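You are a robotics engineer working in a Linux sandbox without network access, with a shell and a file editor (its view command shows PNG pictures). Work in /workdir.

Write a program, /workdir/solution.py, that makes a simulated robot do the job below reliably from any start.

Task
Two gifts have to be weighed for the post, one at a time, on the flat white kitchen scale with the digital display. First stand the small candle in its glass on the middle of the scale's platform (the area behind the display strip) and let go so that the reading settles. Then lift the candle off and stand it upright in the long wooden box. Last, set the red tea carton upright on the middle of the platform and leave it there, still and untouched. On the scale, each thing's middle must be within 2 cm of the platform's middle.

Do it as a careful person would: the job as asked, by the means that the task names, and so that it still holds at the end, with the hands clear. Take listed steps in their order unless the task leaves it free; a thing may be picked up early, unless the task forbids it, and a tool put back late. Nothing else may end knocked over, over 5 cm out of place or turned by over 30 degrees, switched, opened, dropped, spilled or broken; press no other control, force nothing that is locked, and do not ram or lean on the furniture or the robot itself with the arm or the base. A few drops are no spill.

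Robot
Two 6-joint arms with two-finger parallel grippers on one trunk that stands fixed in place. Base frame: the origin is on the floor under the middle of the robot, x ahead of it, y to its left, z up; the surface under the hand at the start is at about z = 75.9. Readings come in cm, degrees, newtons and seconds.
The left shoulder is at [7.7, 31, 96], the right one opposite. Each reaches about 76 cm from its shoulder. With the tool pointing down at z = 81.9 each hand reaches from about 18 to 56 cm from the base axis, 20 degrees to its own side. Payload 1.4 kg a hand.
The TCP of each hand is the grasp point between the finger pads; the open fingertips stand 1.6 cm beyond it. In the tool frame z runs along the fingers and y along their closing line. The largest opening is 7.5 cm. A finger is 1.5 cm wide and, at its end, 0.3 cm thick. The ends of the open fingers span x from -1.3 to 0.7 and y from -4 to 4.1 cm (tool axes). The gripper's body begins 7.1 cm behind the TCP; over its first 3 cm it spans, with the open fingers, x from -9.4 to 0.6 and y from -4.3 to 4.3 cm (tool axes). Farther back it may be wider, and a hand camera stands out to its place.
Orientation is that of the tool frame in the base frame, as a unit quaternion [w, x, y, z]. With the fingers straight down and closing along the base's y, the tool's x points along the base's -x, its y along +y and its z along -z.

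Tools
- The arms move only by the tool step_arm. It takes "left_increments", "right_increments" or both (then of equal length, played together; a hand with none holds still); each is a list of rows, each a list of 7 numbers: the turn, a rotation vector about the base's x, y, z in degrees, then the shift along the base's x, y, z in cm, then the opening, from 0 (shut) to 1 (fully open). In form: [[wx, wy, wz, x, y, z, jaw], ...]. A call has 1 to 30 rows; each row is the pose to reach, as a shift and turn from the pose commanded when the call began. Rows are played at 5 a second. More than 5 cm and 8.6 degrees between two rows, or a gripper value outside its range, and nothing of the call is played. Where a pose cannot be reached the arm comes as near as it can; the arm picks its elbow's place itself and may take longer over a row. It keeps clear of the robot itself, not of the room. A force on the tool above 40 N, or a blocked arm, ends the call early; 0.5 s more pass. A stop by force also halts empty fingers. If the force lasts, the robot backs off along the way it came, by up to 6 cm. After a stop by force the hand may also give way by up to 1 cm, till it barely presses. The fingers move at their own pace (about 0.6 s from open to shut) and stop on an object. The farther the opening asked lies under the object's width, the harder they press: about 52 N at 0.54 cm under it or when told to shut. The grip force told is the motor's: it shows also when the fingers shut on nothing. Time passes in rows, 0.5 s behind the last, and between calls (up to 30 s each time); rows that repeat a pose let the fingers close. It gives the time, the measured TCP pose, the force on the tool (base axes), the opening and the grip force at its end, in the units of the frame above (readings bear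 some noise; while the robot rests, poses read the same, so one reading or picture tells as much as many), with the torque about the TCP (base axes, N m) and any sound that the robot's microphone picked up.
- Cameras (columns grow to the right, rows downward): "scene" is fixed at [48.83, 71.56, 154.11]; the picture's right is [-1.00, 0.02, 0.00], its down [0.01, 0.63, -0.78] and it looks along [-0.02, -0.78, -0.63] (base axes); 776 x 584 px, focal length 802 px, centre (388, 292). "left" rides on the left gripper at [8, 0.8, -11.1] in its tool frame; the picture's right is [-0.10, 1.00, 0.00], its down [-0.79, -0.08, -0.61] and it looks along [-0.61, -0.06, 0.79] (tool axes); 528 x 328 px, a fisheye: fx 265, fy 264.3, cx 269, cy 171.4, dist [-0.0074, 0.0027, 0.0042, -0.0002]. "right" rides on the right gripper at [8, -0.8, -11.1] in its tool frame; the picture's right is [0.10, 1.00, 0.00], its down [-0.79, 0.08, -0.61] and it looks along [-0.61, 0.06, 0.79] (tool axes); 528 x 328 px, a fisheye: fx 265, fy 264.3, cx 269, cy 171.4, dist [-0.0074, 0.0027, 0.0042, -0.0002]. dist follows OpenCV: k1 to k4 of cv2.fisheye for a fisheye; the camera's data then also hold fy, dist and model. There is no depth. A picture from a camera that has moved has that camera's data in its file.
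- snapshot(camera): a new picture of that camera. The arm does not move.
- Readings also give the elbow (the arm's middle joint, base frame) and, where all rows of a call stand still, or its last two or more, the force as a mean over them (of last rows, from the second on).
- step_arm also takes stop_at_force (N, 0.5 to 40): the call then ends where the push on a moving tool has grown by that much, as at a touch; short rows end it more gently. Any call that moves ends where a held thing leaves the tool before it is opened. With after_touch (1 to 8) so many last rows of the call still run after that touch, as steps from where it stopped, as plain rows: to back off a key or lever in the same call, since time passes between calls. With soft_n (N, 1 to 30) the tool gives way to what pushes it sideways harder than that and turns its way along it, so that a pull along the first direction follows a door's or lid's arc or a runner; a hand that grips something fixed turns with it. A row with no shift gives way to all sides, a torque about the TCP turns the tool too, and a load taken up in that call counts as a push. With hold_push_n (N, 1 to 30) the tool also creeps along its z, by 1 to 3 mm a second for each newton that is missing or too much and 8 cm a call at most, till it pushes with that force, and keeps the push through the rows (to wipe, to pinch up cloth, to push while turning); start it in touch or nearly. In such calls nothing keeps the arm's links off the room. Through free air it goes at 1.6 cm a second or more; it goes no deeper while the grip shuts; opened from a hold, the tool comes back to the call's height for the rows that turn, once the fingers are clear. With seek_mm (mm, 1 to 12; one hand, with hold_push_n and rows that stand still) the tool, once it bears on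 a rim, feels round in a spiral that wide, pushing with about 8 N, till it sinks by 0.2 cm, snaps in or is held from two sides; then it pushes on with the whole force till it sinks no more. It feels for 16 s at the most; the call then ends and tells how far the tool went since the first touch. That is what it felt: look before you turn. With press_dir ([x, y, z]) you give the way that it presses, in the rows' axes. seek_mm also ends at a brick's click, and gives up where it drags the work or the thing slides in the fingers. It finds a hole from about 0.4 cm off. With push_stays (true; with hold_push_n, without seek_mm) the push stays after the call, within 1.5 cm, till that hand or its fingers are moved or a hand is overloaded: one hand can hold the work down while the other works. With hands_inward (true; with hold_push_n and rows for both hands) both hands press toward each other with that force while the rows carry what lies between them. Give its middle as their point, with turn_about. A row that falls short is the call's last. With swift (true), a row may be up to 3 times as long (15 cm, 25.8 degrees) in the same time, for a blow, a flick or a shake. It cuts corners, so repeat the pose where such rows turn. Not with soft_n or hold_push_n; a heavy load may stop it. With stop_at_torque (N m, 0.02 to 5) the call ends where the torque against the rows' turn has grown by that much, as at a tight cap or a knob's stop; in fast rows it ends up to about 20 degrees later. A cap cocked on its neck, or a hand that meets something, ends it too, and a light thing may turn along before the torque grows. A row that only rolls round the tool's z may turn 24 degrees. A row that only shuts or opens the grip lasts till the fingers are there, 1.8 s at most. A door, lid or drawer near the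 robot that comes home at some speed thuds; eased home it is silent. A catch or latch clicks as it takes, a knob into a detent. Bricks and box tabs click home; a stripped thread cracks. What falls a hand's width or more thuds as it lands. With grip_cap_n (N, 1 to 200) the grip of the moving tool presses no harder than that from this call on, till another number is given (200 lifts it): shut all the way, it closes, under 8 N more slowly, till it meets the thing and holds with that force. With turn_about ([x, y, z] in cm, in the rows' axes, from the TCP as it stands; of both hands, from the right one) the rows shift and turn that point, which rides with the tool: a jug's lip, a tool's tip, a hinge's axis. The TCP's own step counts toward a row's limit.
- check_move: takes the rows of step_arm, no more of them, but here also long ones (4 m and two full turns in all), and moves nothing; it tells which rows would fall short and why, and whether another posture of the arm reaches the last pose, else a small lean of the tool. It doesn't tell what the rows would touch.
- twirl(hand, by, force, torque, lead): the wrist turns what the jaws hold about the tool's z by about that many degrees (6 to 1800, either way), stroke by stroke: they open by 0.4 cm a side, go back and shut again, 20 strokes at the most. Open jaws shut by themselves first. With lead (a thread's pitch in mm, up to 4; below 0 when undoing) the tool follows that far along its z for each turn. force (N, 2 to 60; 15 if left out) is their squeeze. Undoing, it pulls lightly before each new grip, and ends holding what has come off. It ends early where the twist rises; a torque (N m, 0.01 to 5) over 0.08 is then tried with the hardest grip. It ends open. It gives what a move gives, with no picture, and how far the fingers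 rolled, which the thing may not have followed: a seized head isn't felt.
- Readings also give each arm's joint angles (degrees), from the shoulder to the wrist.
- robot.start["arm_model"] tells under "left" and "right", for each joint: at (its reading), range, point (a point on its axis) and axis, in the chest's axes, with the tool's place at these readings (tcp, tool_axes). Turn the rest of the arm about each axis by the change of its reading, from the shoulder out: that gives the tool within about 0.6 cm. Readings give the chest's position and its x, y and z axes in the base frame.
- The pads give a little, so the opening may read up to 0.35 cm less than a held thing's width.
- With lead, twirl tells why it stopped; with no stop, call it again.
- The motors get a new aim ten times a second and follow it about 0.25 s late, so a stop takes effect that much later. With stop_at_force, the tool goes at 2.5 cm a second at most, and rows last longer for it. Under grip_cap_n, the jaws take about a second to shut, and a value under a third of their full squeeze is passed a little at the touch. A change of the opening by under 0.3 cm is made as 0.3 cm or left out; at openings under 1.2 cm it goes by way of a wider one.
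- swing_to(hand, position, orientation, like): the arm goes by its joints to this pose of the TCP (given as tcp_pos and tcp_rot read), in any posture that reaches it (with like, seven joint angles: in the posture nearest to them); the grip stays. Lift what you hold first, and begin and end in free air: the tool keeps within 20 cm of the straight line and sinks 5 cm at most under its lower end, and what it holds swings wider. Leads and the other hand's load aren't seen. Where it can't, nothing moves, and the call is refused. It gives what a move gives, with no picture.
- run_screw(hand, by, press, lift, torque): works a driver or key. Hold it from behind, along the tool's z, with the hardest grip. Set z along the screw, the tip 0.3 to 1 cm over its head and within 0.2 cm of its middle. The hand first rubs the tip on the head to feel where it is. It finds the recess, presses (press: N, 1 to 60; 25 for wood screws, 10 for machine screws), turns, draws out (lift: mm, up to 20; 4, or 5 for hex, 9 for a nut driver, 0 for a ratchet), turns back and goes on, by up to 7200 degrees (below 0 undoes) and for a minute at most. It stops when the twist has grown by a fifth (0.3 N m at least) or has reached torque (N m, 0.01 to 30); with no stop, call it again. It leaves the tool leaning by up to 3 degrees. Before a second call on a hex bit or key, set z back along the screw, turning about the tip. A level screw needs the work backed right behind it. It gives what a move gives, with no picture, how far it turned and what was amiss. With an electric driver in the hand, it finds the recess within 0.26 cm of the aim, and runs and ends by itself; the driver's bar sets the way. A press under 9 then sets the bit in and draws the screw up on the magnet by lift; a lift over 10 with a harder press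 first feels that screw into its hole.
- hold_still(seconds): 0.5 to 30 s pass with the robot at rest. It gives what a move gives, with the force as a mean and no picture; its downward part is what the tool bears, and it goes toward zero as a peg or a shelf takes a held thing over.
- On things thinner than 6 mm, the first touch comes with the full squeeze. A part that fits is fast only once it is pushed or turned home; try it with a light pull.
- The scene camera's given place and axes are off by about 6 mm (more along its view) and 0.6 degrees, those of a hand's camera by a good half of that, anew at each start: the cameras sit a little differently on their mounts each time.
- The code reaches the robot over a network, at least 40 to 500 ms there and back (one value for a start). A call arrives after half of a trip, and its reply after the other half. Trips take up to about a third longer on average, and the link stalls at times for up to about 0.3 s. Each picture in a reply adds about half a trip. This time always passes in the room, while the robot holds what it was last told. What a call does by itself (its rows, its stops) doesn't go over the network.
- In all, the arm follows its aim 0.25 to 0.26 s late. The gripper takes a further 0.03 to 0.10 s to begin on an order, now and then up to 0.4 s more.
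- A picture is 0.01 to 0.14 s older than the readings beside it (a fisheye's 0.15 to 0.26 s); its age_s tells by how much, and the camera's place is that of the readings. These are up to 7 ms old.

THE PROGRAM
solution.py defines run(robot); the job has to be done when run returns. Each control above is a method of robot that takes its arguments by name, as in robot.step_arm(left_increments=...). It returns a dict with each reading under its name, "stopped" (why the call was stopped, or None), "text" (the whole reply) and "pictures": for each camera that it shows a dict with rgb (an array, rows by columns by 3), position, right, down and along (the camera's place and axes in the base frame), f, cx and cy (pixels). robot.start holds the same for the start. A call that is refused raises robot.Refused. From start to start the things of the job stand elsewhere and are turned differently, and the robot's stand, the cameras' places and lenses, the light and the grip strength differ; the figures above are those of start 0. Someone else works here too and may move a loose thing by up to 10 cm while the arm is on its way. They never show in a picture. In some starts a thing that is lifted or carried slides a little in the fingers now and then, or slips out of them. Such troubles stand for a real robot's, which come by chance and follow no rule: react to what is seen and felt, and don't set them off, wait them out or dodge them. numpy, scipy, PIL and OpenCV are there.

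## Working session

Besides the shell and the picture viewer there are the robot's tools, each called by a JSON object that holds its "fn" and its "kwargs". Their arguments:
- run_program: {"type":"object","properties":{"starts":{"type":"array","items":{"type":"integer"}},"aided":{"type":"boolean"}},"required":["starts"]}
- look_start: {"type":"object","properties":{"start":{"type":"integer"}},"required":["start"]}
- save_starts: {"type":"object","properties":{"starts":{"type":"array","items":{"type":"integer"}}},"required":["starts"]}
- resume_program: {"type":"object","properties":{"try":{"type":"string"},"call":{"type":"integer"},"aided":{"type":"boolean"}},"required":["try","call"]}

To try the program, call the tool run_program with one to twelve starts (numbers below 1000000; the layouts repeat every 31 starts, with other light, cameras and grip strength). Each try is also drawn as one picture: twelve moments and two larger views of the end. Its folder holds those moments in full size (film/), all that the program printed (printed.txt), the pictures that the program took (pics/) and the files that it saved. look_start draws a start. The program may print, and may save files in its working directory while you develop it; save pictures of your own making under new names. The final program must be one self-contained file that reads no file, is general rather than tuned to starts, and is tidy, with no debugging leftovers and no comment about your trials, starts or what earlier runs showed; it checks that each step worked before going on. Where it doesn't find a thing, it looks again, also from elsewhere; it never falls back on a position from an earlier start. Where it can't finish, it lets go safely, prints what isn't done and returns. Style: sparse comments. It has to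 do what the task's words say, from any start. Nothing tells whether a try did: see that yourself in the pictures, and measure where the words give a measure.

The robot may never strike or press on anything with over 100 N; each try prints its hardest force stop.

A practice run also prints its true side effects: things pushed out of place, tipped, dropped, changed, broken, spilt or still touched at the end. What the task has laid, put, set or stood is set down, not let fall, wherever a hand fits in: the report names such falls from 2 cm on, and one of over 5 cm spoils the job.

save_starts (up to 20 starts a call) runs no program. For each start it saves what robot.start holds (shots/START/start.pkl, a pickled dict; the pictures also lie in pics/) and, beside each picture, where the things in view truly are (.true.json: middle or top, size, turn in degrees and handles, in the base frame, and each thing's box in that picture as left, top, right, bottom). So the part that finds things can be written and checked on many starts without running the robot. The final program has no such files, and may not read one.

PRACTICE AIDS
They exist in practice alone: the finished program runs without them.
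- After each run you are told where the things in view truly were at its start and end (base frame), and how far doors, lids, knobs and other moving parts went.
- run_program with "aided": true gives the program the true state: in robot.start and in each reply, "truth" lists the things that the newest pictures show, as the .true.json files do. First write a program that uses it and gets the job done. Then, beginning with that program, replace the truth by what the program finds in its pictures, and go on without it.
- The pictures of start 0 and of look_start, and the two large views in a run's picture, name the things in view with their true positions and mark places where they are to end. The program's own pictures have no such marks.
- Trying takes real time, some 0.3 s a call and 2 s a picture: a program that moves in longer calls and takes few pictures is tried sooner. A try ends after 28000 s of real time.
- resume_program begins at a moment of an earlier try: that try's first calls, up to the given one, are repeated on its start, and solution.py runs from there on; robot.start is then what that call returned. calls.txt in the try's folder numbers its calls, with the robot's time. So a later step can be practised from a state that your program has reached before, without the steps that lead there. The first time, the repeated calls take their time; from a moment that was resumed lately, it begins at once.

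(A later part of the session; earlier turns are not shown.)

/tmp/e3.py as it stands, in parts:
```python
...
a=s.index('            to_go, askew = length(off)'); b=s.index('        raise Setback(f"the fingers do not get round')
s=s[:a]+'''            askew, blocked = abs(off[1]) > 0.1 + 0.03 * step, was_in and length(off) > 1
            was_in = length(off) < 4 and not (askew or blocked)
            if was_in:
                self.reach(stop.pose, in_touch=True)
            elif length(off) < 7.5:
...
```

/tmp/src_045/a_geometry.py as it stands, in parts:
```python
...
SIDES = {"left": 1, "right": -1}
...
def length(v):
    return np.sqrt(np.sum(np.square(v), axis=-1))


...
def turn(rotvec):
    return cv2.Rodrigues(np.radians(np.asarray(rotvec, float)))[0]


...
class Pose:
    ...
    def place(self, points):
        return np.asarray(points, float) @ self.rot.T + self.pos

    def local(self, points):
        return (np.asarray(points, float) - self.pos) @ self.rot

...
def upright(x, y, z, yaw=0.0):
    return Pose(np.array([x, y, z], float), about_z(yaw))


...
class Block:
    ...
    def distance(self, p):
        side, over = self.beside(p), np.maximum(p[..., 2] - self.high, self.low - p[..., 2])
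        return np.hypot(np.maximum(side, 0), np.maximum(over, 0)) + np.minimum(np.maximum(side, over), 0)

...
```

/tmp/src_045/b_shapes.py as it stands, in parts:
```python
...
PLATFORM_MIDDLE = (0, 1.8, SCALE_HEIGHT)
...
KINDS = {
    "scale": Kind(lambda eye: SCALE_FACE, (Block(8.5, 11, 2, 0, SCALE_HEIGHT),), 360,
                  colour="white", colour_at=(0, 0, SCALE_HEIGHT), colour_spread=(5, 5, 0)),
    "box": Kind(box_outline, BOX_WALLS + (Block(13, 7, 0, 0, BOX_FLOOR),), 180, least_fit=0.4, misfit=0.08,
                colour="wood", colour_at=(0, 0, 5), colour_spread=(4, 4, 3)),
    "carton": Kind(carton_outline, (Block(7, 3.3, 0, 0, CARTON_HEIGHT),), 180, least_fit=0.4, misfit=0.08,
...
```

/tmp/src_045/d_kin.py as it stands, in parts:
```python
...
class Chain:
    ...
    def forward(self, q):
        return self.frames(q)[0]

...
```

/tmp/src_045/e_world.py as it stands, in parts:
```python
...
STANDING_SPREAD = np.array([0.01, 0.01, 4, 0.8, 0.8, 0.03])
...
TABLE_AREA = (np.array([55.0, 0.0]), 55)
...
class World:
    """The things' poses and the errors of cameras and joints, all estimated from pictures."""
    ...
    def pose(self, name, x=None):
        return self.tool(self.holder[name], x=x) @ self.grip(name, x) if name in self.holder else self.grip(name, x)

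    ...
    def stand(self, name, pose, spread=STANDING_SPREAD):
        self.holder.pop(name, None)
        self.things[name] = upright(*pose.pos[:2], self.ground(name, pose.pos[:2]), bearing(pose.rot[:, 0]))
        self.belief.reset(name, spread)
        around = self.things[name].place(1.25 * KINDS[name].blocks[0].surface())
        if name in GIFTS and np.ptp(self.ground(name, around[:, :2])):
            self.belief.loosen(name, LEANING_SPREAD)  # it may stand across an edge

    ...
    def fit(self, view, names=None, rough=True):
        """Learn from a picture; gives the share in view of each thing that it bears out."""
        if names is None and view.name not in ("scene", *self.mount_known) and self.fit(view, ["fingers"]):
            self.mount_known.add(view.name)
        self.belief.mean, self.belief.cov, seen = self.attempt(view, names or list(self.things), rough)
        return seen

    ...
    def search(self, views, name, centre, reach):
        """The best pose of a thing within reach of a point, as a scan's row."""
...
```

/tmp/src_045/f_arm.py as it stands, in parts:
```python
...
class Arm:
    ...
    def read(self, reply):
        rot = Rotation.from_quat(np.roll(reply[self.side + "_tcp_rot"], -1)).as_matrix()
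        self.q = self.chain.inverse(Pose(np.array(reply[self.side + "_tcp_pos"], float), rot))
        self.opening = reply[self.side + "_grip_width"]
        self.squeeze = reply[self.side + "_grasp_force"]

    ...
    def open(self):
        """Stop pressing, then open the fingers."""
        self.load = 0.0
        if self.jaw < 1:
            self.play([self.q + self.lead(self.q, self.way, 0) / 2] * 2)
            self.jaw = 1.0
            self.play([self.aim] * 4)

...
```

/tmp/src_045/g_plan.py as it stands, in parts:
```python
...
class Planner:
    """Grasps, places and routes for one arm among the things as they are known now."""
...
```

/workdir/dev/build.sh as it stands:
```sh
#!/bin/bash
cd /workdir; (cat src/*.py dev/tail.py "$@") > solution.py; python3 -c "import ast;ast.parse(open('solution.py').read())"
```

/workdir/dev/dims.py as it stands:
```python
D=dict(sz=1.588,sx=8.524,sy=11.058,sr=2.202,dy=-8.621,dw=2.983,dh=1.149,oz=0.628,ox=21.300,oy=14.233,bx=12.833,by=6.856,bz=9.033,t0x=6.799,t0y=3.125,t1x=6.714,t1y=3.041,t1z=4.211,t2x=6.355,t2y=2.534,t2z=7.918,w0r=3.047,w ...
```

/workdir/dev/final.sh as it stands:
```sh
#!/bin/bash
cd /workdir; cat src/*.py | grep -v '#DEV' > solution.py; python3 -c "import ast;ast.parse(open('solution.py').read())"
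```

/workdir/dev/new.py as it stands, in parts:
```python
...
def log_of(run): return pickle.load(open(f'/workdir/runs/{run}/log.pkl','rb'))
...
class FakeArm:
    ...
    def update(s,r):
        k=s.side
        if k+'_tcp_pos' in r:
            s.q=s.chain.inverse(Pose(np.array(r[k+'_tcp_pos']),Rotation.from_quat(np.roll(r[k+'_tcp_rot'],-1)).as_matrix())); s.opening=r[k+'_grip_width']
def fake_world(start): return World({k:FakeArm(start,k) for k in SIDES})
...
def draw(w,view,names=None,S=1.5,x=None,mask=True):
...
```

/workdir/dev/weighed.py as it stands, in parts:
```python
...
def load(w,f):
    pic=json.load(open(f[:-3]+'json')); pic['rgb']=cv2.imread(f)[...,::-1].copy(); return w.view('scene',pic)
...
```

View /tmp/a.png

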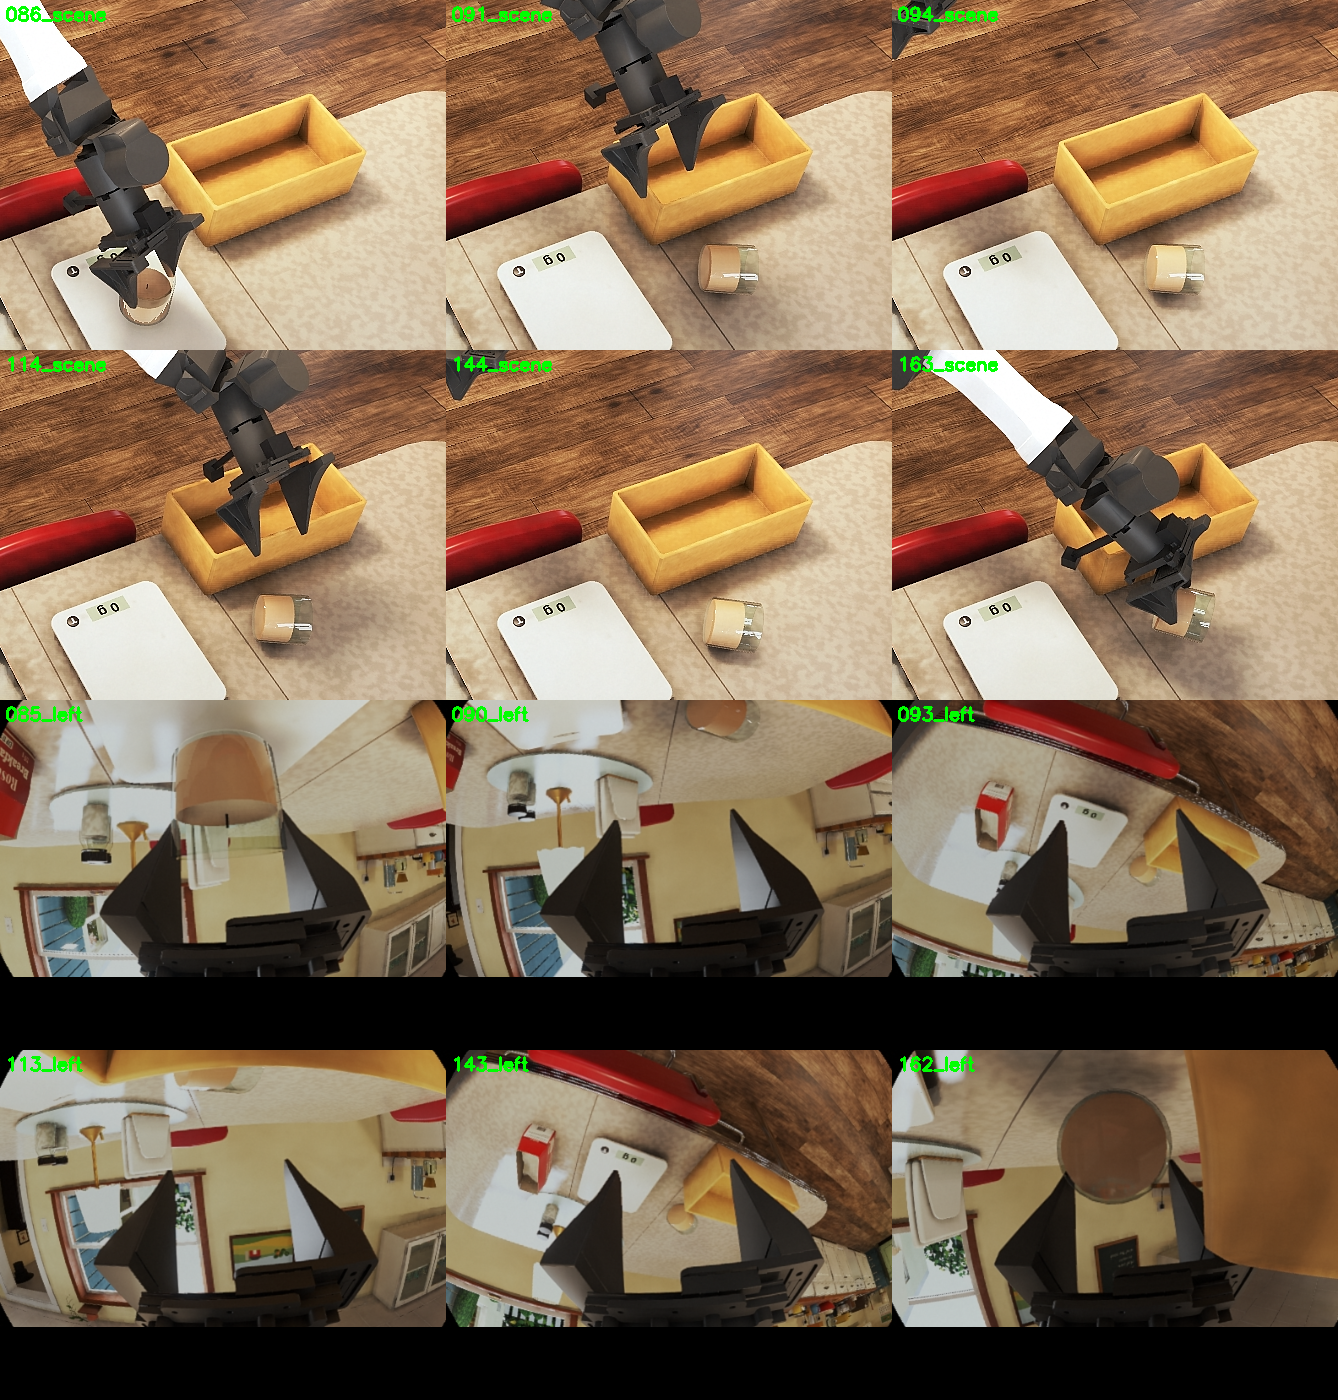

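```bash
cd /workdir; cat dev/weighed.py; ls runs/045_start555/pics | grep scene.png | tr '\n' ' '; echo; ls runs/045_start556/pics | grep scene.png | tr '\n' ' '; echo; ls runs/045_start558/pics | grep scene.png | tr '\n' ' '
```

```text
"""weighed.py RUN... : each gift against the platform's middle in the scene picture after the settling wait"""
exec(open('/workdir/dev/new.py').read())
def note(*a): pass
def load(w,f):
    pic=json.load(open(f[:-3]+'json')); pic['rgb']=cv2.imread(f)[...,::-1].copy(); return w.view('scene',pic)
ims=[];labels=[]
for run in sys.argv[1:]:
    calls=[l.split() for l in open(run+'/calls.txt') if l.strip()[0].isdigit()]
    waits=[i for i in range(1,len(calls)) if calls[i][3]=='hold_still' and float(calls[i][1])-float(calls[i-1][1])>3.5]
    files=[f for f in sorted(glob.glob(run+'/pics/*.png')) if not os.path.basename(f).startswith('000')]
    snaps=[i for i,c in enumerate(calls) if c[3]=='snapshot']; assert len(snaps)==len(files); out=[]
    for i in waits:
        f=next(f for k,f in zip(snaps,files) if k>i and 'scene' in f)
        name='carton' if i==waits[-1] else 'candle'
        w=World({}); v=load(w,files[0]); w.find([v],'scale',STANDING_SPREAD*(1,1,2,5,5,1)); w.fit(v,['scale'],rough=False)
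        mid=w.pose('scale').place(PLATFORM_MIDDLE); v=load(w,f)
        ev,x,y,yaw=w.search([v],name,mid[:2],5); w.stand(name,upright(x,y,0,yaw)); w.fit(v,['scale',name],rough=False)
        mid=w.pose('scale').place(PLATFORM_MIDDLE)
        out.append('%s %.1f cm'%(name,length(w.pose(name).pos[:2]-mid[:2])))
        if name=='candle':
            u=v.project(mid[None])[0].astype(int); im=v.rgb[max(u[1]-100,0):u[1]+90,max(u[0]-130,0):u[0]+130,::-1]
            ims.append(np.ascontiguousarray(im)); labels.append(run.split('start')[-1])
    print(run,*out,sep='  ')
mont(ims,'/tmp/weighed.png',4,1.3,labels)
000_scene.png 004_scene.png 034_scene.png 046_scene.png 050_scene.png 059_scene.png 064_scene.png 068_scene.png 083_scene.png 086_scene.png 088_scene.png 099_scene.png 114_scene.png 130_scene.png 133_scene.png 140_scene.png 144_scene.png 154_scene.png 158_scene.png 165_scene.png 169_scene.png 
000_scene.png 004_scene.png 021_scene.png 036_scene.png 040_scene.png 049_scene.png 054_scene.png 058_scene.png 072_scene.png 077_scene.png 081_scene.png 098_scene.png 102_scene.png 108_scene.png 112_scene.png 116_scene.png 119_scene.png 127_scene.png 130_scene.png 141_scene.png 145_scene.png 152_scene.png 156_scene.png 
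000_scene.png 004_scene.png 022_scene.png 028_scene.png 032_scene.png 046_scene.png 050_scene.png 060_scene.png 068_scene.png 072_scene.png 083_scene.png 086_scene.png 094_scene.png 097_scene.png 108_scene.png 112_scene.png 121_scene.png 125_scene.png 
```

```bash
cd /workdir; cat > /tmp/c558.py <<'EOF'
exec(open('/workdir/dev/weighed.py').read().split('ims=[]')[0])
w=World({}); v=load(w,'runs/045_start558/pics/004_scene.png'); print('now', w.search([v],'scale',*TABLE_AREA))
exec(open('/tmp/src_038/e_world.py').read())
w=World({}); v=load(w,'runs/045_start558/pics/004_scene.png'); print('before', w.search([v],'scale',*TABLE_AREA))
EOF
python3 /tmp/c558.py; python3 - <<'EOF'
import cv2,numpy as np
rows=[]
for s,names in ((555,['068','083','086','088']),(556,['072','077','081','098']),(556,['102','108','112','119']),(558,['004','068','072','125'])):
    ims=[]
    for n in names:
        im=cv2.imread(f'runs/045_start{s}/pics/{n}_scene.png'); im=cv2.resize(im,(388,292),interpolation=cv2.INTER_AREA)
        cv2.putText(im,f'{s} {n}',(5,20),0,.6,(0,255,0),2); ims.append(im)
    rows.append(np.hstack(ims))
cv2.imwrite('/tmp/a.png',np.vstack(rows))
EOF
```

```text
now [  0.09  54.4   -8.78 314.2 ]
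before [  0.09  54.4   -8.78 314.2 ]
```

View /tmp/a.png

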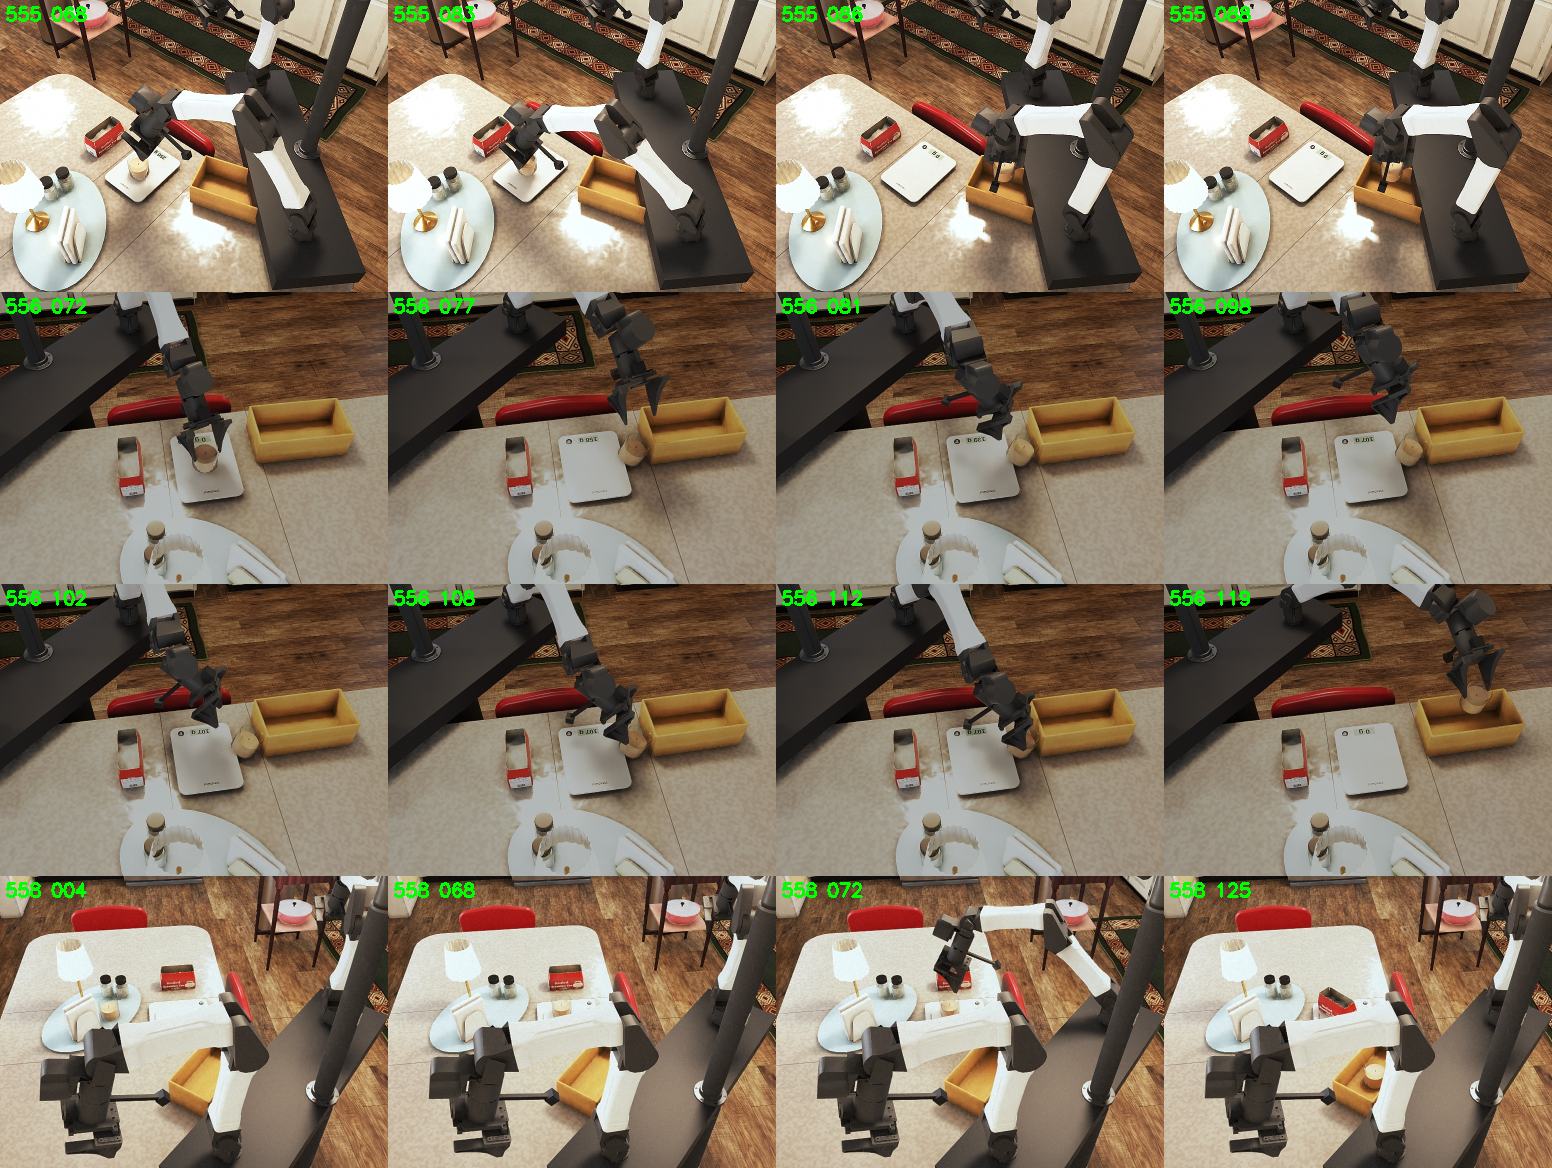

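```bash
cd /workdir; cat > /tmp/c558.py <<'EOF'
exec(open('/workdir/dev/weighed.py').read().split('ims=[]')[0])
w=World({}); v=load(w,'runs/045_start558/pics/068_scene.png')
tight=STANDING_SPREAD*.05
w.stand('scale',upright(53.0,-7.8,0,-45),tight); w.stand('carton',upright(66.5,-22.6,0,-135),tight); w.stand('box',upright(26.2,8.8,0,95),tight)
w.stand('tray',upright(79.2,10.6,0,-85),tight); w.stand('shaker',upright(78.3,-3.7,0,0),tight); w.stand('second shaker',upright(83.1,-.3,0,0),tight)
print(w.fit(v)); mid=w.pose('scale').place(PLATFORM_MIDDLE)
r=w.search([v],'candle',mid[:2],5); print(r,length(r[1:3]-mid[:2])); w.stand('candle',upright(*r[1:3],0,0))
a=draw(w,v,S=3,mask=False)[600:1000,800:1400]
cv2.imwrite('/tmp/b.png',a)
EOF
python3 /tmp/c558.py; python3 dev/weighed.py runs/045_start559; python3 - <<'EOF'
import cv2,numpy as np
ims=[]
for n in ['004','083','086','088','099','114','130','133','140']:
    im=cv2.imread(f'runs/045_start555/pics/{n}_scene.png')[200:500,300:600]; im=cv2.resize(im,(400,400))
    cv2.putText(im,n,(5,20),0,.6,(0,255,0),2); ims.append(im)
ims.append(cv2.resize(cv2.imread('/tmp/b.png'),(400,267))); ims[-1]=cv2.copyMakeBorder(ims[-1],0,133,0,0,0)
ims+= [ims[0]*0]*2
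cv2.imwrite('/tmp/a.png',np.vstack([np.hstack(ims[i:i+4]) for i in (0,4,8)]))
EOF
```

```text
{'scale': np.float64(1.0), 'carton': np.float64(1.0), 'tray': np.float64(0.890625), 'shaker': np.float64(1.0), 'second shaker': np.float64(1.0)}
[ 0.19 54.95 -6.89  0.  ] 0.7694153624668533
runs/045_start559  candle 0.7 cm  carton 0.3 cm
```

View /tmp/a.png

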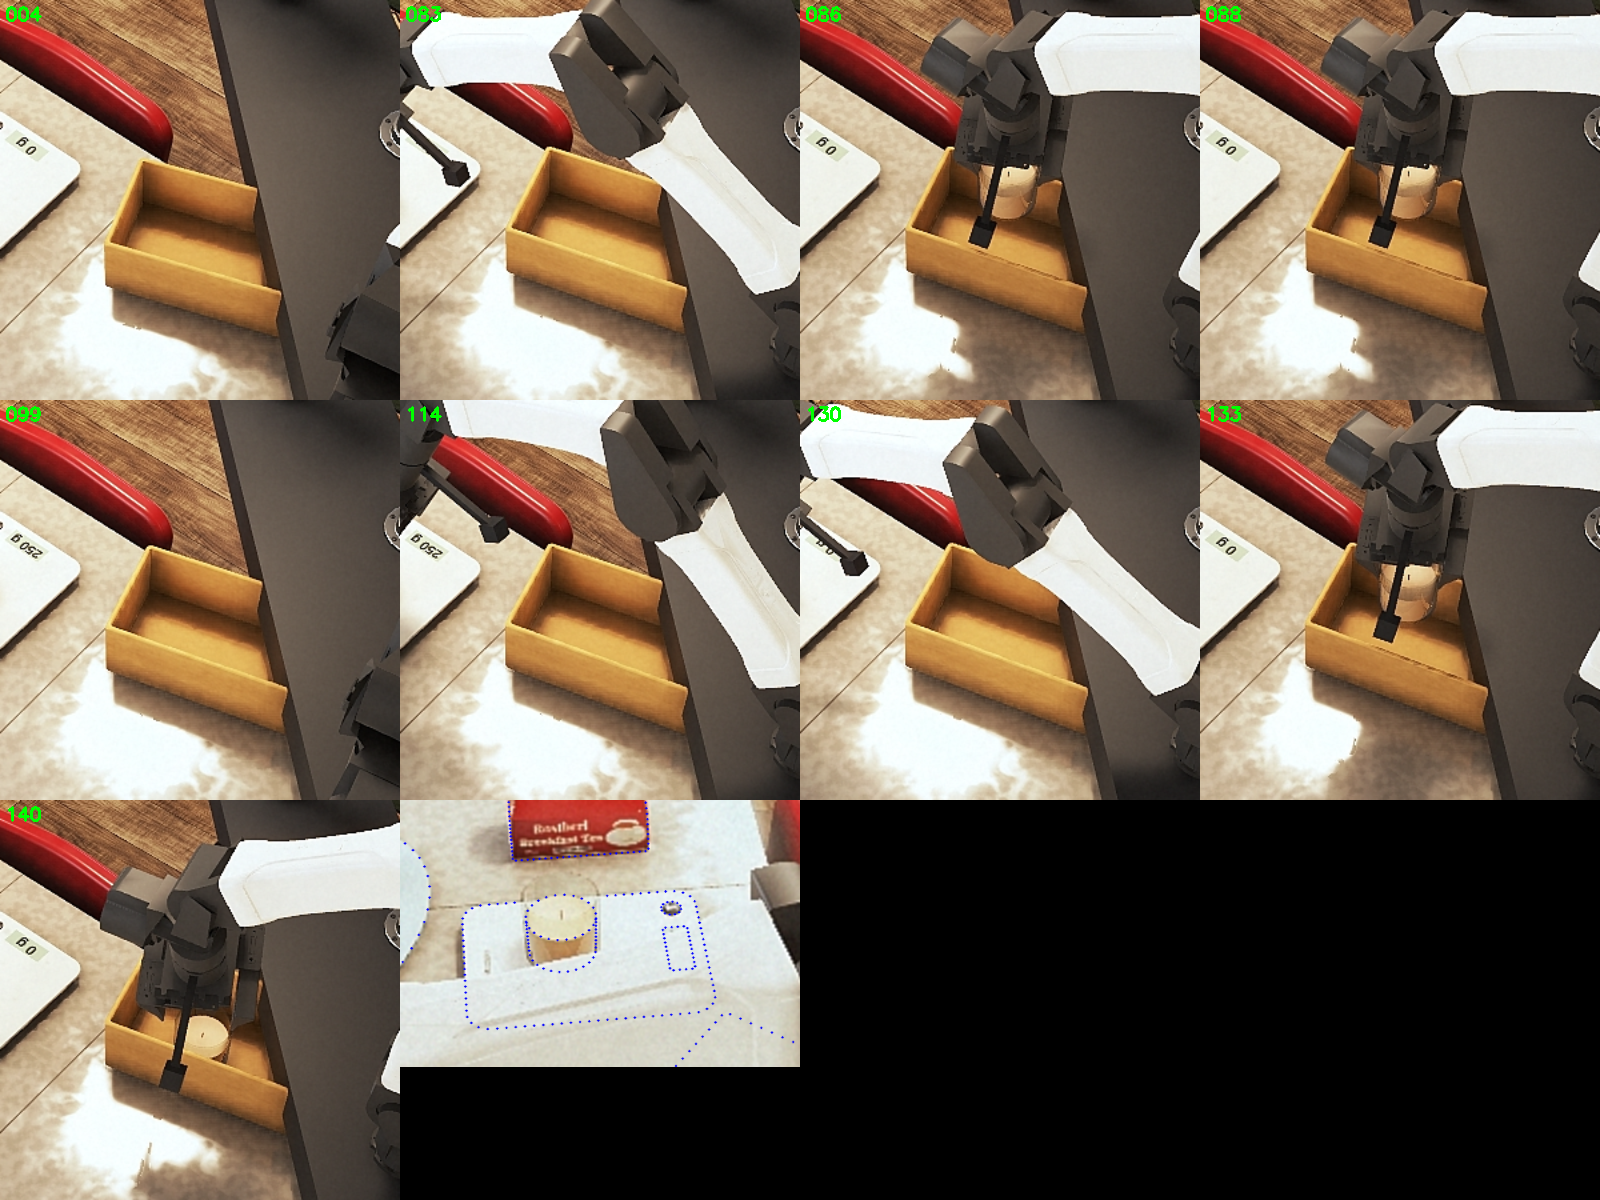

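```bash
cd /workdir; python3 - <<'EOF'
import cv2,numpy as np
ims=[]
for n in ['000','004','034','046','050','059','064','068']:
    im=cv2.imread(f'runs/045_start555/pics/{n}_scene.png')[130:500,230:600].copy()
    cv2.circle(im,(177,191),3,(255,0,0),-1)
    cv2.putText(im,n,(5,20),0,.6,(0,255,0),2); ims.append(im)
cv2.imwrite('/tmp/a.png',np.vstack([np.hstack(ims[i:i+4]) for i in (0,4)]))
EOF
ls runs/045_start555/film runs/045_start555/pics | grep png | head -40 | tr '\n' ' '
```

```text
00_0s.png 01_24s.png 02_69s.png 03_121s.png 04_136s.png 05_163s.png 06_210s.png 07_241s.png 08_313s.png 09_341s.png 10_387s.png 11_424s.png 000_left.png 000_right.png 000_scene.png 004_scene.png 006_left.png 009_left.png 013_right.png 015_right.png 020_left.png 022_left.png 026_right.png 029_right.png 033_left.png 034_scene.png 036_left.png 039_left.png 041_left.png 045_left.png 046_scene.png 049_left.png 050_scene.png 058_left.png 059_scene.png 063_right.png 064_scene.png 067_left.png 068_scene.png 070_left.png 
```

View /tmp/a.png

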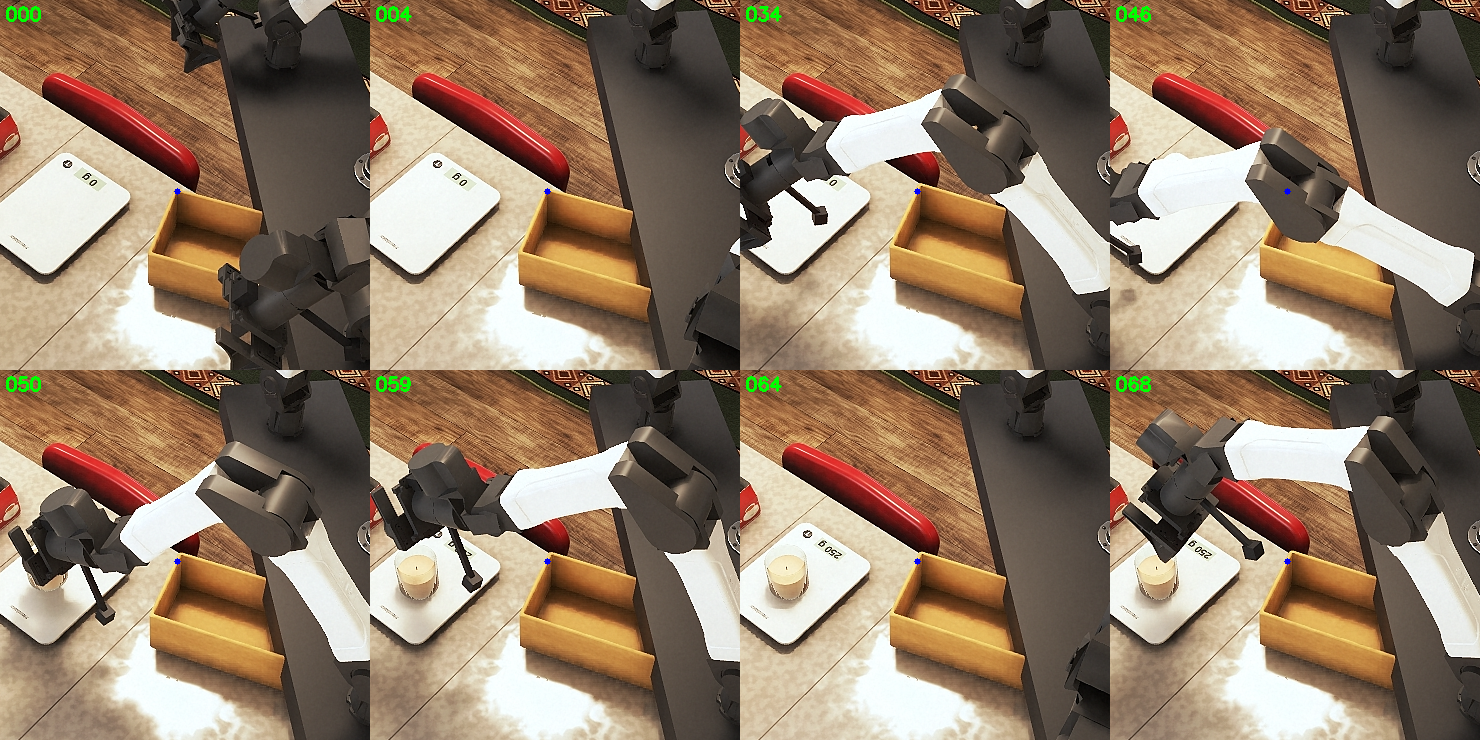

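```bash
cd /workdir; cat > /tmp/one.py <<'EOF'

STEPS = STEPS[:1]
NEEDED = ("box",)
EOF
dev/build.sh /tmp/one.py
```

```text
(no output)
```

{"fn": "run_program", "kwargs": {"starts": [555], "aided": true}}

```text
start 555: the program ran to its end; ended at 112 s after 40 calls; force stops 0; side effects: none; picture: runs/046_start555/film.png
truly, at the start (base frame, cm): jar candle middle [69.7, 11.0, 80.1], turned -135.0 degrees; kitchen scale pan top [50.7, -3.1, 77.8], turned -45.0 degrees; tea box middle [62.8, -19.2, 79.9], turned -135.0 degrees; peg box middle [20.4, 10.4, 80.5], turned 156.0 degrees; kitchen scale tare button middle [47.2, -14.3, 77.9], slid to -0.0 (shut 0.0, open 0.2); kitchen scale middle [49.4, -4.4, 76.9], turned -45.0 degrees
truly, at the end (base frame, cm): jar candle middle [50.6, -2.9, 81.1], turned 160.0 degrees; kitchen scale pan top [50.7, -3.1, 77.8], turned -45.0 degrees; peg box top [20.0, 9.5, 76.7], turned 154.0 degrees; tea box middle [62.8, -19.2, 79.9], turned -135.0 degrees
truly, parts that move: kitchen scale tare button slides from 0 (shut) to 2 (open) mm: -0 at the start, -0 to -0 on the way, -0 at the end; table lamp switch turns from 0 (shut) to 50 (open) degrees: 50 at the start, 50 to 50 on the way, 50 at the end
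calls 41 cpu 48
```

```bash
cd /workdir; grep -E "find box|box true|box \[|routes|plan|follow left|view.* scene" runs/046_start555/dev.txt | cut -c1-200 | head -24; cat > /tmp/brush.py <<'EOF'
exec(open('/workdir/dev/new.py').read())
def note(*a): pass
L=log_of('046_start555'); w=fake_world(L[0][1]); w.stand('box',upright(20.4,10.4,0,156))
last={k:w.arms[k].chain.forward(w.arms[k].q) for k in SIDES}
for i,(k,r) in enumerate(L[1:],1):
    if k=='step_arm':
        for side in SIDES:
            rows=r['kw'].get(side+'_increments')
            if rows:
                o=w.arms[side].chain.forward(w.arms[side].q); poses=[Pose(o.pos+row[3:6],turn(row[:3])@o.rot) for row in rows]
                P=Planner(w,side); pts=np.array([p.place(P.hand[:,:3]) for p in poses])
                g=np.min([b.distance(w.pose('box').local(pts)) for b in KINDS['box'].blocks],0)-P.hand[:,3]
                a,b=np.unravel_index(g.argmin(),g.shape); print(i,side,len(rows),'gap %.1f'%g.min(),'row',a,P.hand[b],pts[a,b])
    for a in w.arms.values(): a.update(r)
    for t in r.get('truth',[]):
        if t['name']=='peg box' and k=='snapshot': print('   ',i,t.get('centre',t.get('top')),t['yaw']); break
    if i>17: break
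EOF
python3 /tmp/brush.py
```

```text
[0 t0]   routes [132.65 133.76 132.68 133.79 213.18 199.16 213.21 199.19 168.48 169.23 168.51 169.26  21.01  21.97  21.04  22.  ]
[1 t4]   follow left n=16 miss [0.18 0.27 0.1 ] [-1.  1. -1.  1.  1.  1.] [-0.09 -1.13  1.27 -0.57 -0.25 -0.17] 7.5
[1 t4]   routes [119.48 120.59 119.51 120.62 193.07 183.07 193.1  183.1  155.91 156.69 155.94 156.72  18.39  19.35  18.42  19.38]
[3 t8]   routes [1.74 1.77 1.95 1.98 1.95 2.37 2.16 2.58  inf  inf  inf  inf 2.07 2.88 2.28 3.09]
[4 t13]   follow left n=15 miss [ 0.04 -0.02 -0.25] [ 1.  1. -1.  1. -1. -1.] [ 0.47  0.24 -0.82  0.82  0.94  0.83] 7.5
[5 t13]   routes [0.57 0.6  0.6  0.63  inf  inf  inf  inf  inf  inf  inf  inf  inf  inf  inf  inf]
[6 t15]   follow left n=6 miss [-0.11  0.04 -0.08] [ 1. -1.  1. -1.  1.  1.] [ 0.03  0.4  -0.46  0.18  0.05 -0.16] 7.5
[7 t15]   routes [1.74 2.13 1.77 2.16 1.95 2.22 1.98 2.25 2.19 2.73 2.22 2.76 2.07 2.34 2.1  2.37]
[8 t19]   follow left n=15 miss [-0.09  0.09  0.03] [-1.  1. -1.  1.  1. -1.] [-0.12 -0.24  0.31 -0.27 -0.62  0.08] 7.5
[8 t19]   routes [1.74 1.77 1.95 1.98 1.95 2.31 2.16 2.52  inf  inf  inf  inf 2.07 2.82 2.28 3.03]
[10 t23]   routes [0.6  0.6  0.6  0.63  inf  inf  inf  inf  inf  inf  inf  inf  inf  inf  inf  inf]
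[12 t25]   routes [1.74 2.13 1.77 2.16 1.95 2.22 1.98 2.25 2.19 2.73 2.22 2.76 2.07 2.34 2.1  2.37]
[13 t30] find box in ['scene'] [  0.22  20.65   9.   155.8 ] [  0.1   19.98   9.45 154.23] [  0.07  30.4    4.65 155.77]
[13 t30] find box in ['scene', 'left', 'left', 'right', 'right'] [  0.76  21.62  10.72 155.8 ] [  0.21  25.83   8.55 154.2 ] [  0.17  27.02   8.32 155.8 ]
[13 t30]  view 0 scene scale:0.81/1.0 box:0.59/0.8 carton:0.75/1.0 tray:0.78/0.7 lamp:0.33/0.8 shaker:0.88/1.0 second:0.84/0.7 napkin:0.57/1.0 candle:0.76/0.6
[13 t30]     box true [20.2 10.1 80.5] tilt 0 err [1.24 0.54 0.  ] yaw 0.4 
[13 t30] plan candle (np.float64(5.340383024493128), Grasp(side='left', yaw=np.float64(13.724494108268107), pitch=np.int64(60), hold=(5.2, 0.6), slope=np.int64(30)))
[13 t30]   routes [1.71 1.74 3.09 3.12 1.92 2.31 3.3  3.69  inf  inf  inf  inf 2.39 2.82 3.42 4.2 ]
[14 t65]   follow left n=23 miss [ 0.01 -0.06  0.04] [ 1.  1. -1. -1.  1.  1.] [ 0.02 -0.03  0.26 -0.35  0.22  0.03] 7.5
[16 t65]  view 6 scene scale:0.92/0.2 box:0.62/0.6 carton:0.78/0.5 tray:0.76/0.7 lamp:0.59/0.8 shaker:0.88/1.0 second:0.75/0.8 napkin:0.58/1.0 candle:0.74/0.6
[16 t65]     box true [20.1  9.8 80.5] tilt 0 err [ 1.04  0.68 -0.  ] yaw 1.0 
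[17 t69]   follow left n=10 miss [-0.14  0.22 -0.17] [-1.  1. -1.  1. -1. -1.] [-0.05 -0.04 -0.26 -0.06 -0.79 -0.09] 7.5
[18 t69]     box true [20.1  9.8 80.5] tilt 0 err [ 1.    0.69 -0.  ] yaw 1.1 
[19 t72]   follow left n=7 miss [ 0.05 -0.01  0.15] [-1.  1. -1.  1. -1. -1.] [-0.07  0.14 -0.29  0.62 -0.4  -0.06] 7.5
1 left 17 gap 9.0 row 0 [ 0.65 -6.12 -5.51  0.  ] [20.24 25.41 91.11]
2 right 17 gap 25.6 row 0 [-6.22  4.93 -3.93  0.  ] [ 26.8  -24.9   94.44]
    3 [20.3, 10.3, 76.7] 155.0
4 left 16 gap 16.4 row 12 [ 0.65 -3.75  1.6   0.  ] [ 28.32  14.64 101.35]
    5 [20.3, 10.2, 76.7] 155.0
6 left 7 gap 16.0 row 1 [ 0.65 -3.75  1.6   0.  ] [ 26.89  12.81 100.94]
    7 [20.3, 10.2, 76.7] 155.0
8 left 16 gap 16.4 row 0 [ 0.65 -3.75  1.6   0.  ] [ 28.17  13.5  101.41]
9 right 16 gap 19.6 row 14 [-0.7   4.05  1.6   0.  ] [ 27.69 -11.68 101.58]
    10 [20.3, 10.1, 76.7] 155.0
11 right 7 gap 19.8 row 5 [0.65 4.05 1.6  0.  ] [ 27.2  -12.33 101.29]
    12 [20.2, 10.1, 76.7] 155.0
13 right 16 gap 20.3 row 0 [0.65 4.05 1.6  0.  ] [ 27.97 -13.11 101.48]
14 left 24 gap 10.5 row 19 [  8.6   0.6 -11.9   1.6] [46.64  9.61 88.02]
    15 [20.1, 9.8, 76.7] 154.0
    16 [20.1, 9.8, 76.7] 154.0
17 left 11 gap 10.9 row 0 [  8.6   0.6 -11.9   1.6] [46.15  5.65 86.35]
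    18 [20.1, 9.8, 76.7] 154.0
```

```bash
cd /workdir; dev/final.sh; cmp solution.py /tmp/final_045.py && cmp solution.py runs/045_start559/solution.py && echo same; grep -nE "note\(|report\(|#DEV|pickle|truth|open\(['\"]" solution.py; awk 'length>120' solution.py; python3 - <<'EOF'
import ast,re
s=open('/workdir/solution.py').read(); t=ast.parse(s)
names={n.name for n in ast.walk(t) if isinstance(n,(ast.FunctionDef,ast.ClassDef))}|{x.id for n in t.body if isinstance(n,ast.Assign) for tg in n.targets for x in ast.walk(tg) if isinstance(x,ast.Name)}
print('unused:',[n for n in names if len(re.findall(r'\b'+n+r'\b',s))<2 and not n.startswith('__')])
EOF
grep -nE "#" solution.py | grep -v -- "-----" | cut -c1-160
```

```text
same
unused: ['run']
158:# An outline has one row per edge point: place, direction, a point on its inner side, and the
159:# Lab colour direction in which the inner side differs from the outer (zeros: any).
342:# What may be stood on: (name, half sizes, squareness of its edge, height).
461:LEAST_BEND = 17.5  # a straighter elbow lets the hand sag and sway
544:# A finger by slices along the tool's z: (z, x of its far edge, thickness there, thickness at its back).
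706:            self.belief.loosen(name, LEANING_SPREAD)  # it may stand across an edge
787:            rows[BOX_HULL.crossed(box.local(beyond), box.local(view.pose.pos)), 9:] = ANY  # wax against wood
898:                expected = CHANCE * (1 - sample(view.colour("glare"), uv))  # no edge shows in overexposed parts
1034:STIFFNESS = np.array([80.0, 80, 80, 10, 10, 10])  # N m per radian
1172:    holds: dict  # the cost of each place for the TCP: (height, distance short of the middle)
1684:            return height > 7  # one of its ends has swung down
1685:        return not isinstance(setback, Slip) or height > 4.5  # after a short fall the fingers only close on its top
1701:                self.retakes = 2  # it has slipped out: even where it fell into its place, it is stood anew
```

{"fn": "run_program", "kwargs": {"starts": [560,561]}}

```text
start 560: the program ran to its end; ended at 723 s after 190 calls; force stops 0; side effects: jar candle was dropped, not set down; jar candle was let fall 10 cm into its place; picture: runs/047_start560/film.png
truly, at the start (base frame, cm): jar candle middle [73.3, 7.6, 80.1], turned -135.0 degrees; kitchen scale pan top [54.3, -6.5, 77.8], turned -45.0 degrees; peg box top [31.1, 2.1, 76.7], turned -140.0 degrees; tea box middle [66.5, -22.6, 79.9], turned -135.0 degrees; kitchen scale tare button middle [50.8, -17.7, 77.9], slid to -0.0 (shut 0.0, open 0.2); kitchen scale middle [53.0, -7.8, 76.9], turned -45.0 degrees; peg box middle [31.1, 2.1, 80.5], turned -140.0 degrees
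truly, at the end (base frame, cm): jar candle middle [41.2, -3.1, 80.2], turned 101.0 degrees; kitchen scale pan top [54.3, -6.5, 77.8], turned -45.0 degrees; peg box top [30.7, 2.6, 76.7], turned -138.0 degrees; tea box middle [66.5, -22.6, 79.9], turned -135.0 degrees
truly, parts that move: kitchen scale tare button slides from 0 (shut) to 2 (open) mm: -0 at the start, -0 to -0 on the way, -0 at the end; table lamp switch turns from 0 (shut) to 50 (open) degrees: 50 at the start, 50 to 50 on the way, 50 at the end
Setback: something has been moved
Setback: stopped in row 10 (left hand): the held thing left the tool; the commanded pose is now the measured one
Setback: stopped in row 8 (left hand): the held thing left the tool; the commanded pose is now the measured one
Setback: the candle is not where it was
Setback: the candle is not where it was
Setback: the candle is not where it was
Setback: the candle is not where it was
Setback: the candle is not where it was
Setback: the candle is not where it was
Setback: the candle is not where it was
Setback: the candle is not where it was
Setback: the candle is not where it was
Setback: the candle is not where it was
Setback: the candle is not where it was
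Setback: the candle is not where it was
Giving up: the candle is not where it was
Not done: the candle in the box
Not done: the carton on the scale

start 561: the program ran to its end; ended at 228 s after 97 calls; force stops 0; side effects: none; picture: runs/047_start561/film.png
truly, at the start (base frame, cm): jar candle middle [69.8, 11.1, 80.1], turned -135.0 degrees; kitchen scale pan top [50.8, -3.0, 77.8], turned -45.0 degrees; peg box top [25.0, 8.8, 76.7], turned -88.0 degrees; tea box middle [62.9, -19.1, 79.9], turned -135.0 degrees; kitchen scale tare button middle [47.3, -14.2, 77.9], slid to -0.0 (shut 0.0, open 0.2); kitchen scale middle [49.5, -4.2, 76.9], turned -45.0 degrees; peg box middle [25.0, 8.8, 80.5], turned -88.0 degrees
truly, at the end (base frame, cm): jar candle middle [25.4, 8.9, 80.0], turned 157.0 degrees; kitchen scale pan top [50.8, -3.0, 77.8], turned -45.0 degrees; tea box middle [50.8, -3.0, 81.7], turned -179.0 degrees
truly, parts that move: kitchen scale tare button slides from 0 (shut) to 2 (open) mm: -0 at the start, -0 to -0 on the way, -0 at the end; table lamp switch turns from 0 (shut) to 50 (open) degrees: 50 at the start, 50 to 50 on the way, 50 at the end
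```

```bash
cd /workdir; ls runs/047_start560/pics | grep png | sed -n 24,62p | tr '\n' ' '; python3 - <<'EOF'
import cv2,numpy as np,glob,os
d='runs/047_start560/pics/'
fs=sorted(glob.glob(d+'*_scene.png')); print([os.path.basename(f)[:3] for f in fs])
EOF
```

```text
048_scene.png 057_left.png 058_scene.png 061_left.png 062_scene.png 066_right.png 068_right.png 069_scene.png 072_left.png 073_scene.png 075_left.png 077_left.png 080_left.png 083_left.png 084_scene.png 088_left.png 089_scene.png 092_left.png 093_scene.png 095_left.png 097_left.png 099_left.png 103_left.png 104_scene.png 108_left.png 109_scene.png 111_left.png 112_scene.png 114_left.png 115_scene.png 118_left.png 119_scene.png 120_left.png 121_scene.png 123_left.png 124_scene.png 127_left.png 128_scene.png 129_left.png ['000', '004', '021', '025', '028', '032', '044', '048', '058', '062', '069', '073', '084', '089', '093', '104', '109', '112', '115', '119', '121', '124', '128', '130', '133', '137', '139', '142', '146', '148', '151', '155', '157', '160', '164', '166', '169', '173', '175', '178', '182', '184', '187', '191', '193', '196', '199', '201', '204', '207', '209', '212', '215']
```

View /workdir/runs/047_start560/film.png

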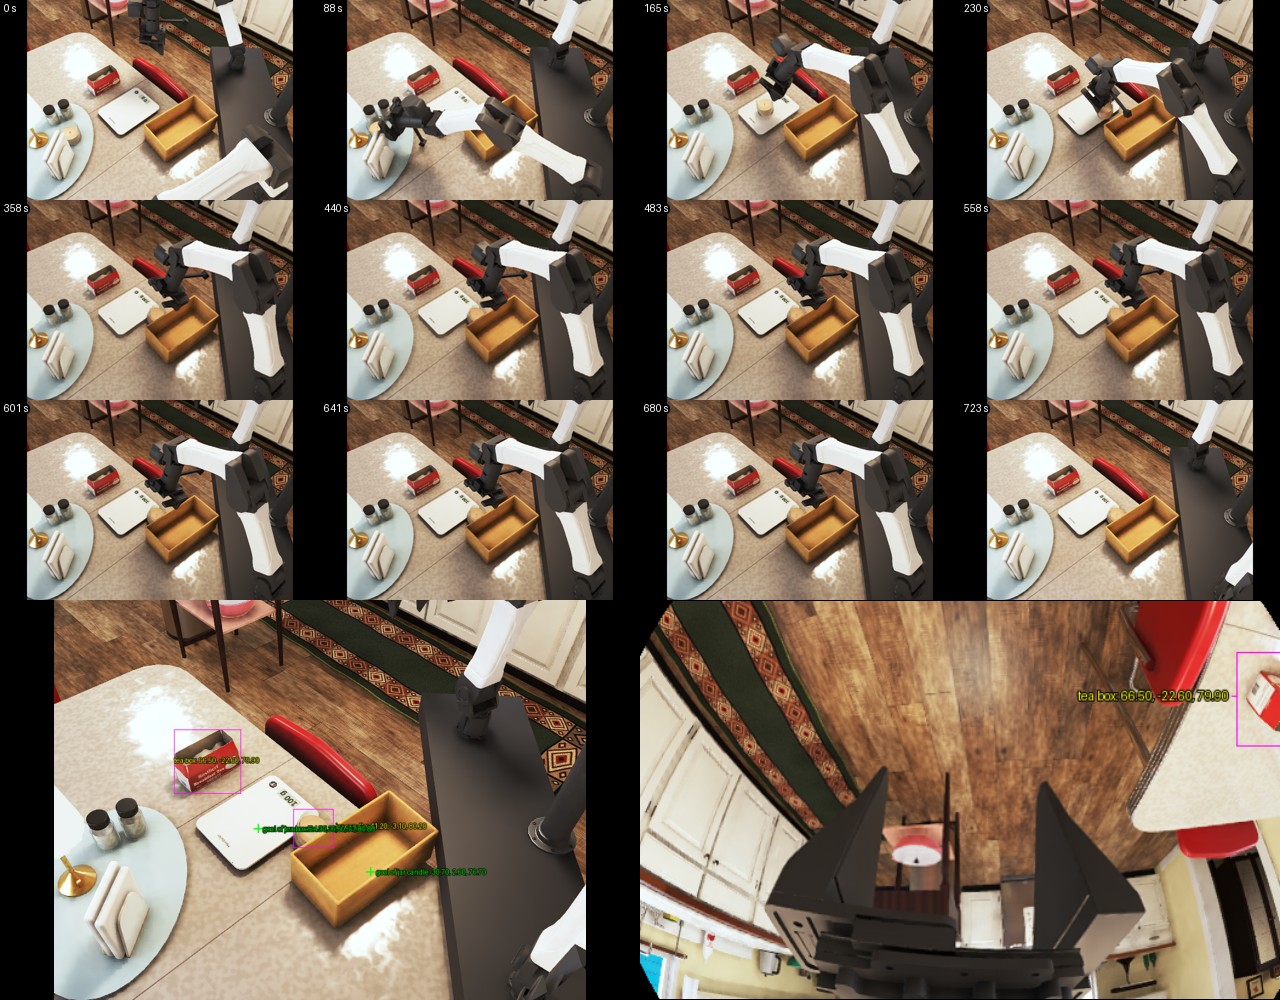

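```bash
cd /workdir; awk '{printf "%s:%s:%s ", $1,$2,substr($4,1,4)}' runs/047_start560/calls.txt | cut -d' ' -f82-112; python3 - <<'EOF'
import cv2,numpy as np
d='/workdir/runs/047_start560/pics/'
names=['089_scene','104_scene','109_scene','115_scene','108_left','111_left','114_left','118_left']
ims=[]
for n in names:
    im=cv2.imread(d+n+'.png')
    im=cv2.resize(im[220:400,270:510],(440,330)) if 'scene' in n else cv2.resize(im,(440,273))
    cv2.putText(im,n,(5,20),0,.6,(0,255,0),2); ims.append(im)
cv2.imwrite('/tmp/a.png',np.vstack([np.hstack(ims[i:i+4]) for i in (0,4)]))
EOF
```

```text
82:224.4:step 83:224.7:snap 84:227.1:step 85:229.2:step 86:229.5:snap 87:229.8:snap 88:234.6:step 89:235.7:step 90:237.6:step 91:237.9:snap 92:238.2:snap 93:243.1:step 94:243.3:snap 95:243.8:snap 96:248.2:step 97:248.4:snap 98:248.8:snap 99:279.0:step 100:279.2:snap 101:279.6:snap 102:281.5:snap 103:281.9:snap 104:287.9:step 105:288.1:snap 106:288.5:snap 107:318.0:step 108:318.3:snap 109:318.6:snap 110:320.4:snap 111:320.8:snap 112:326.4:step
```

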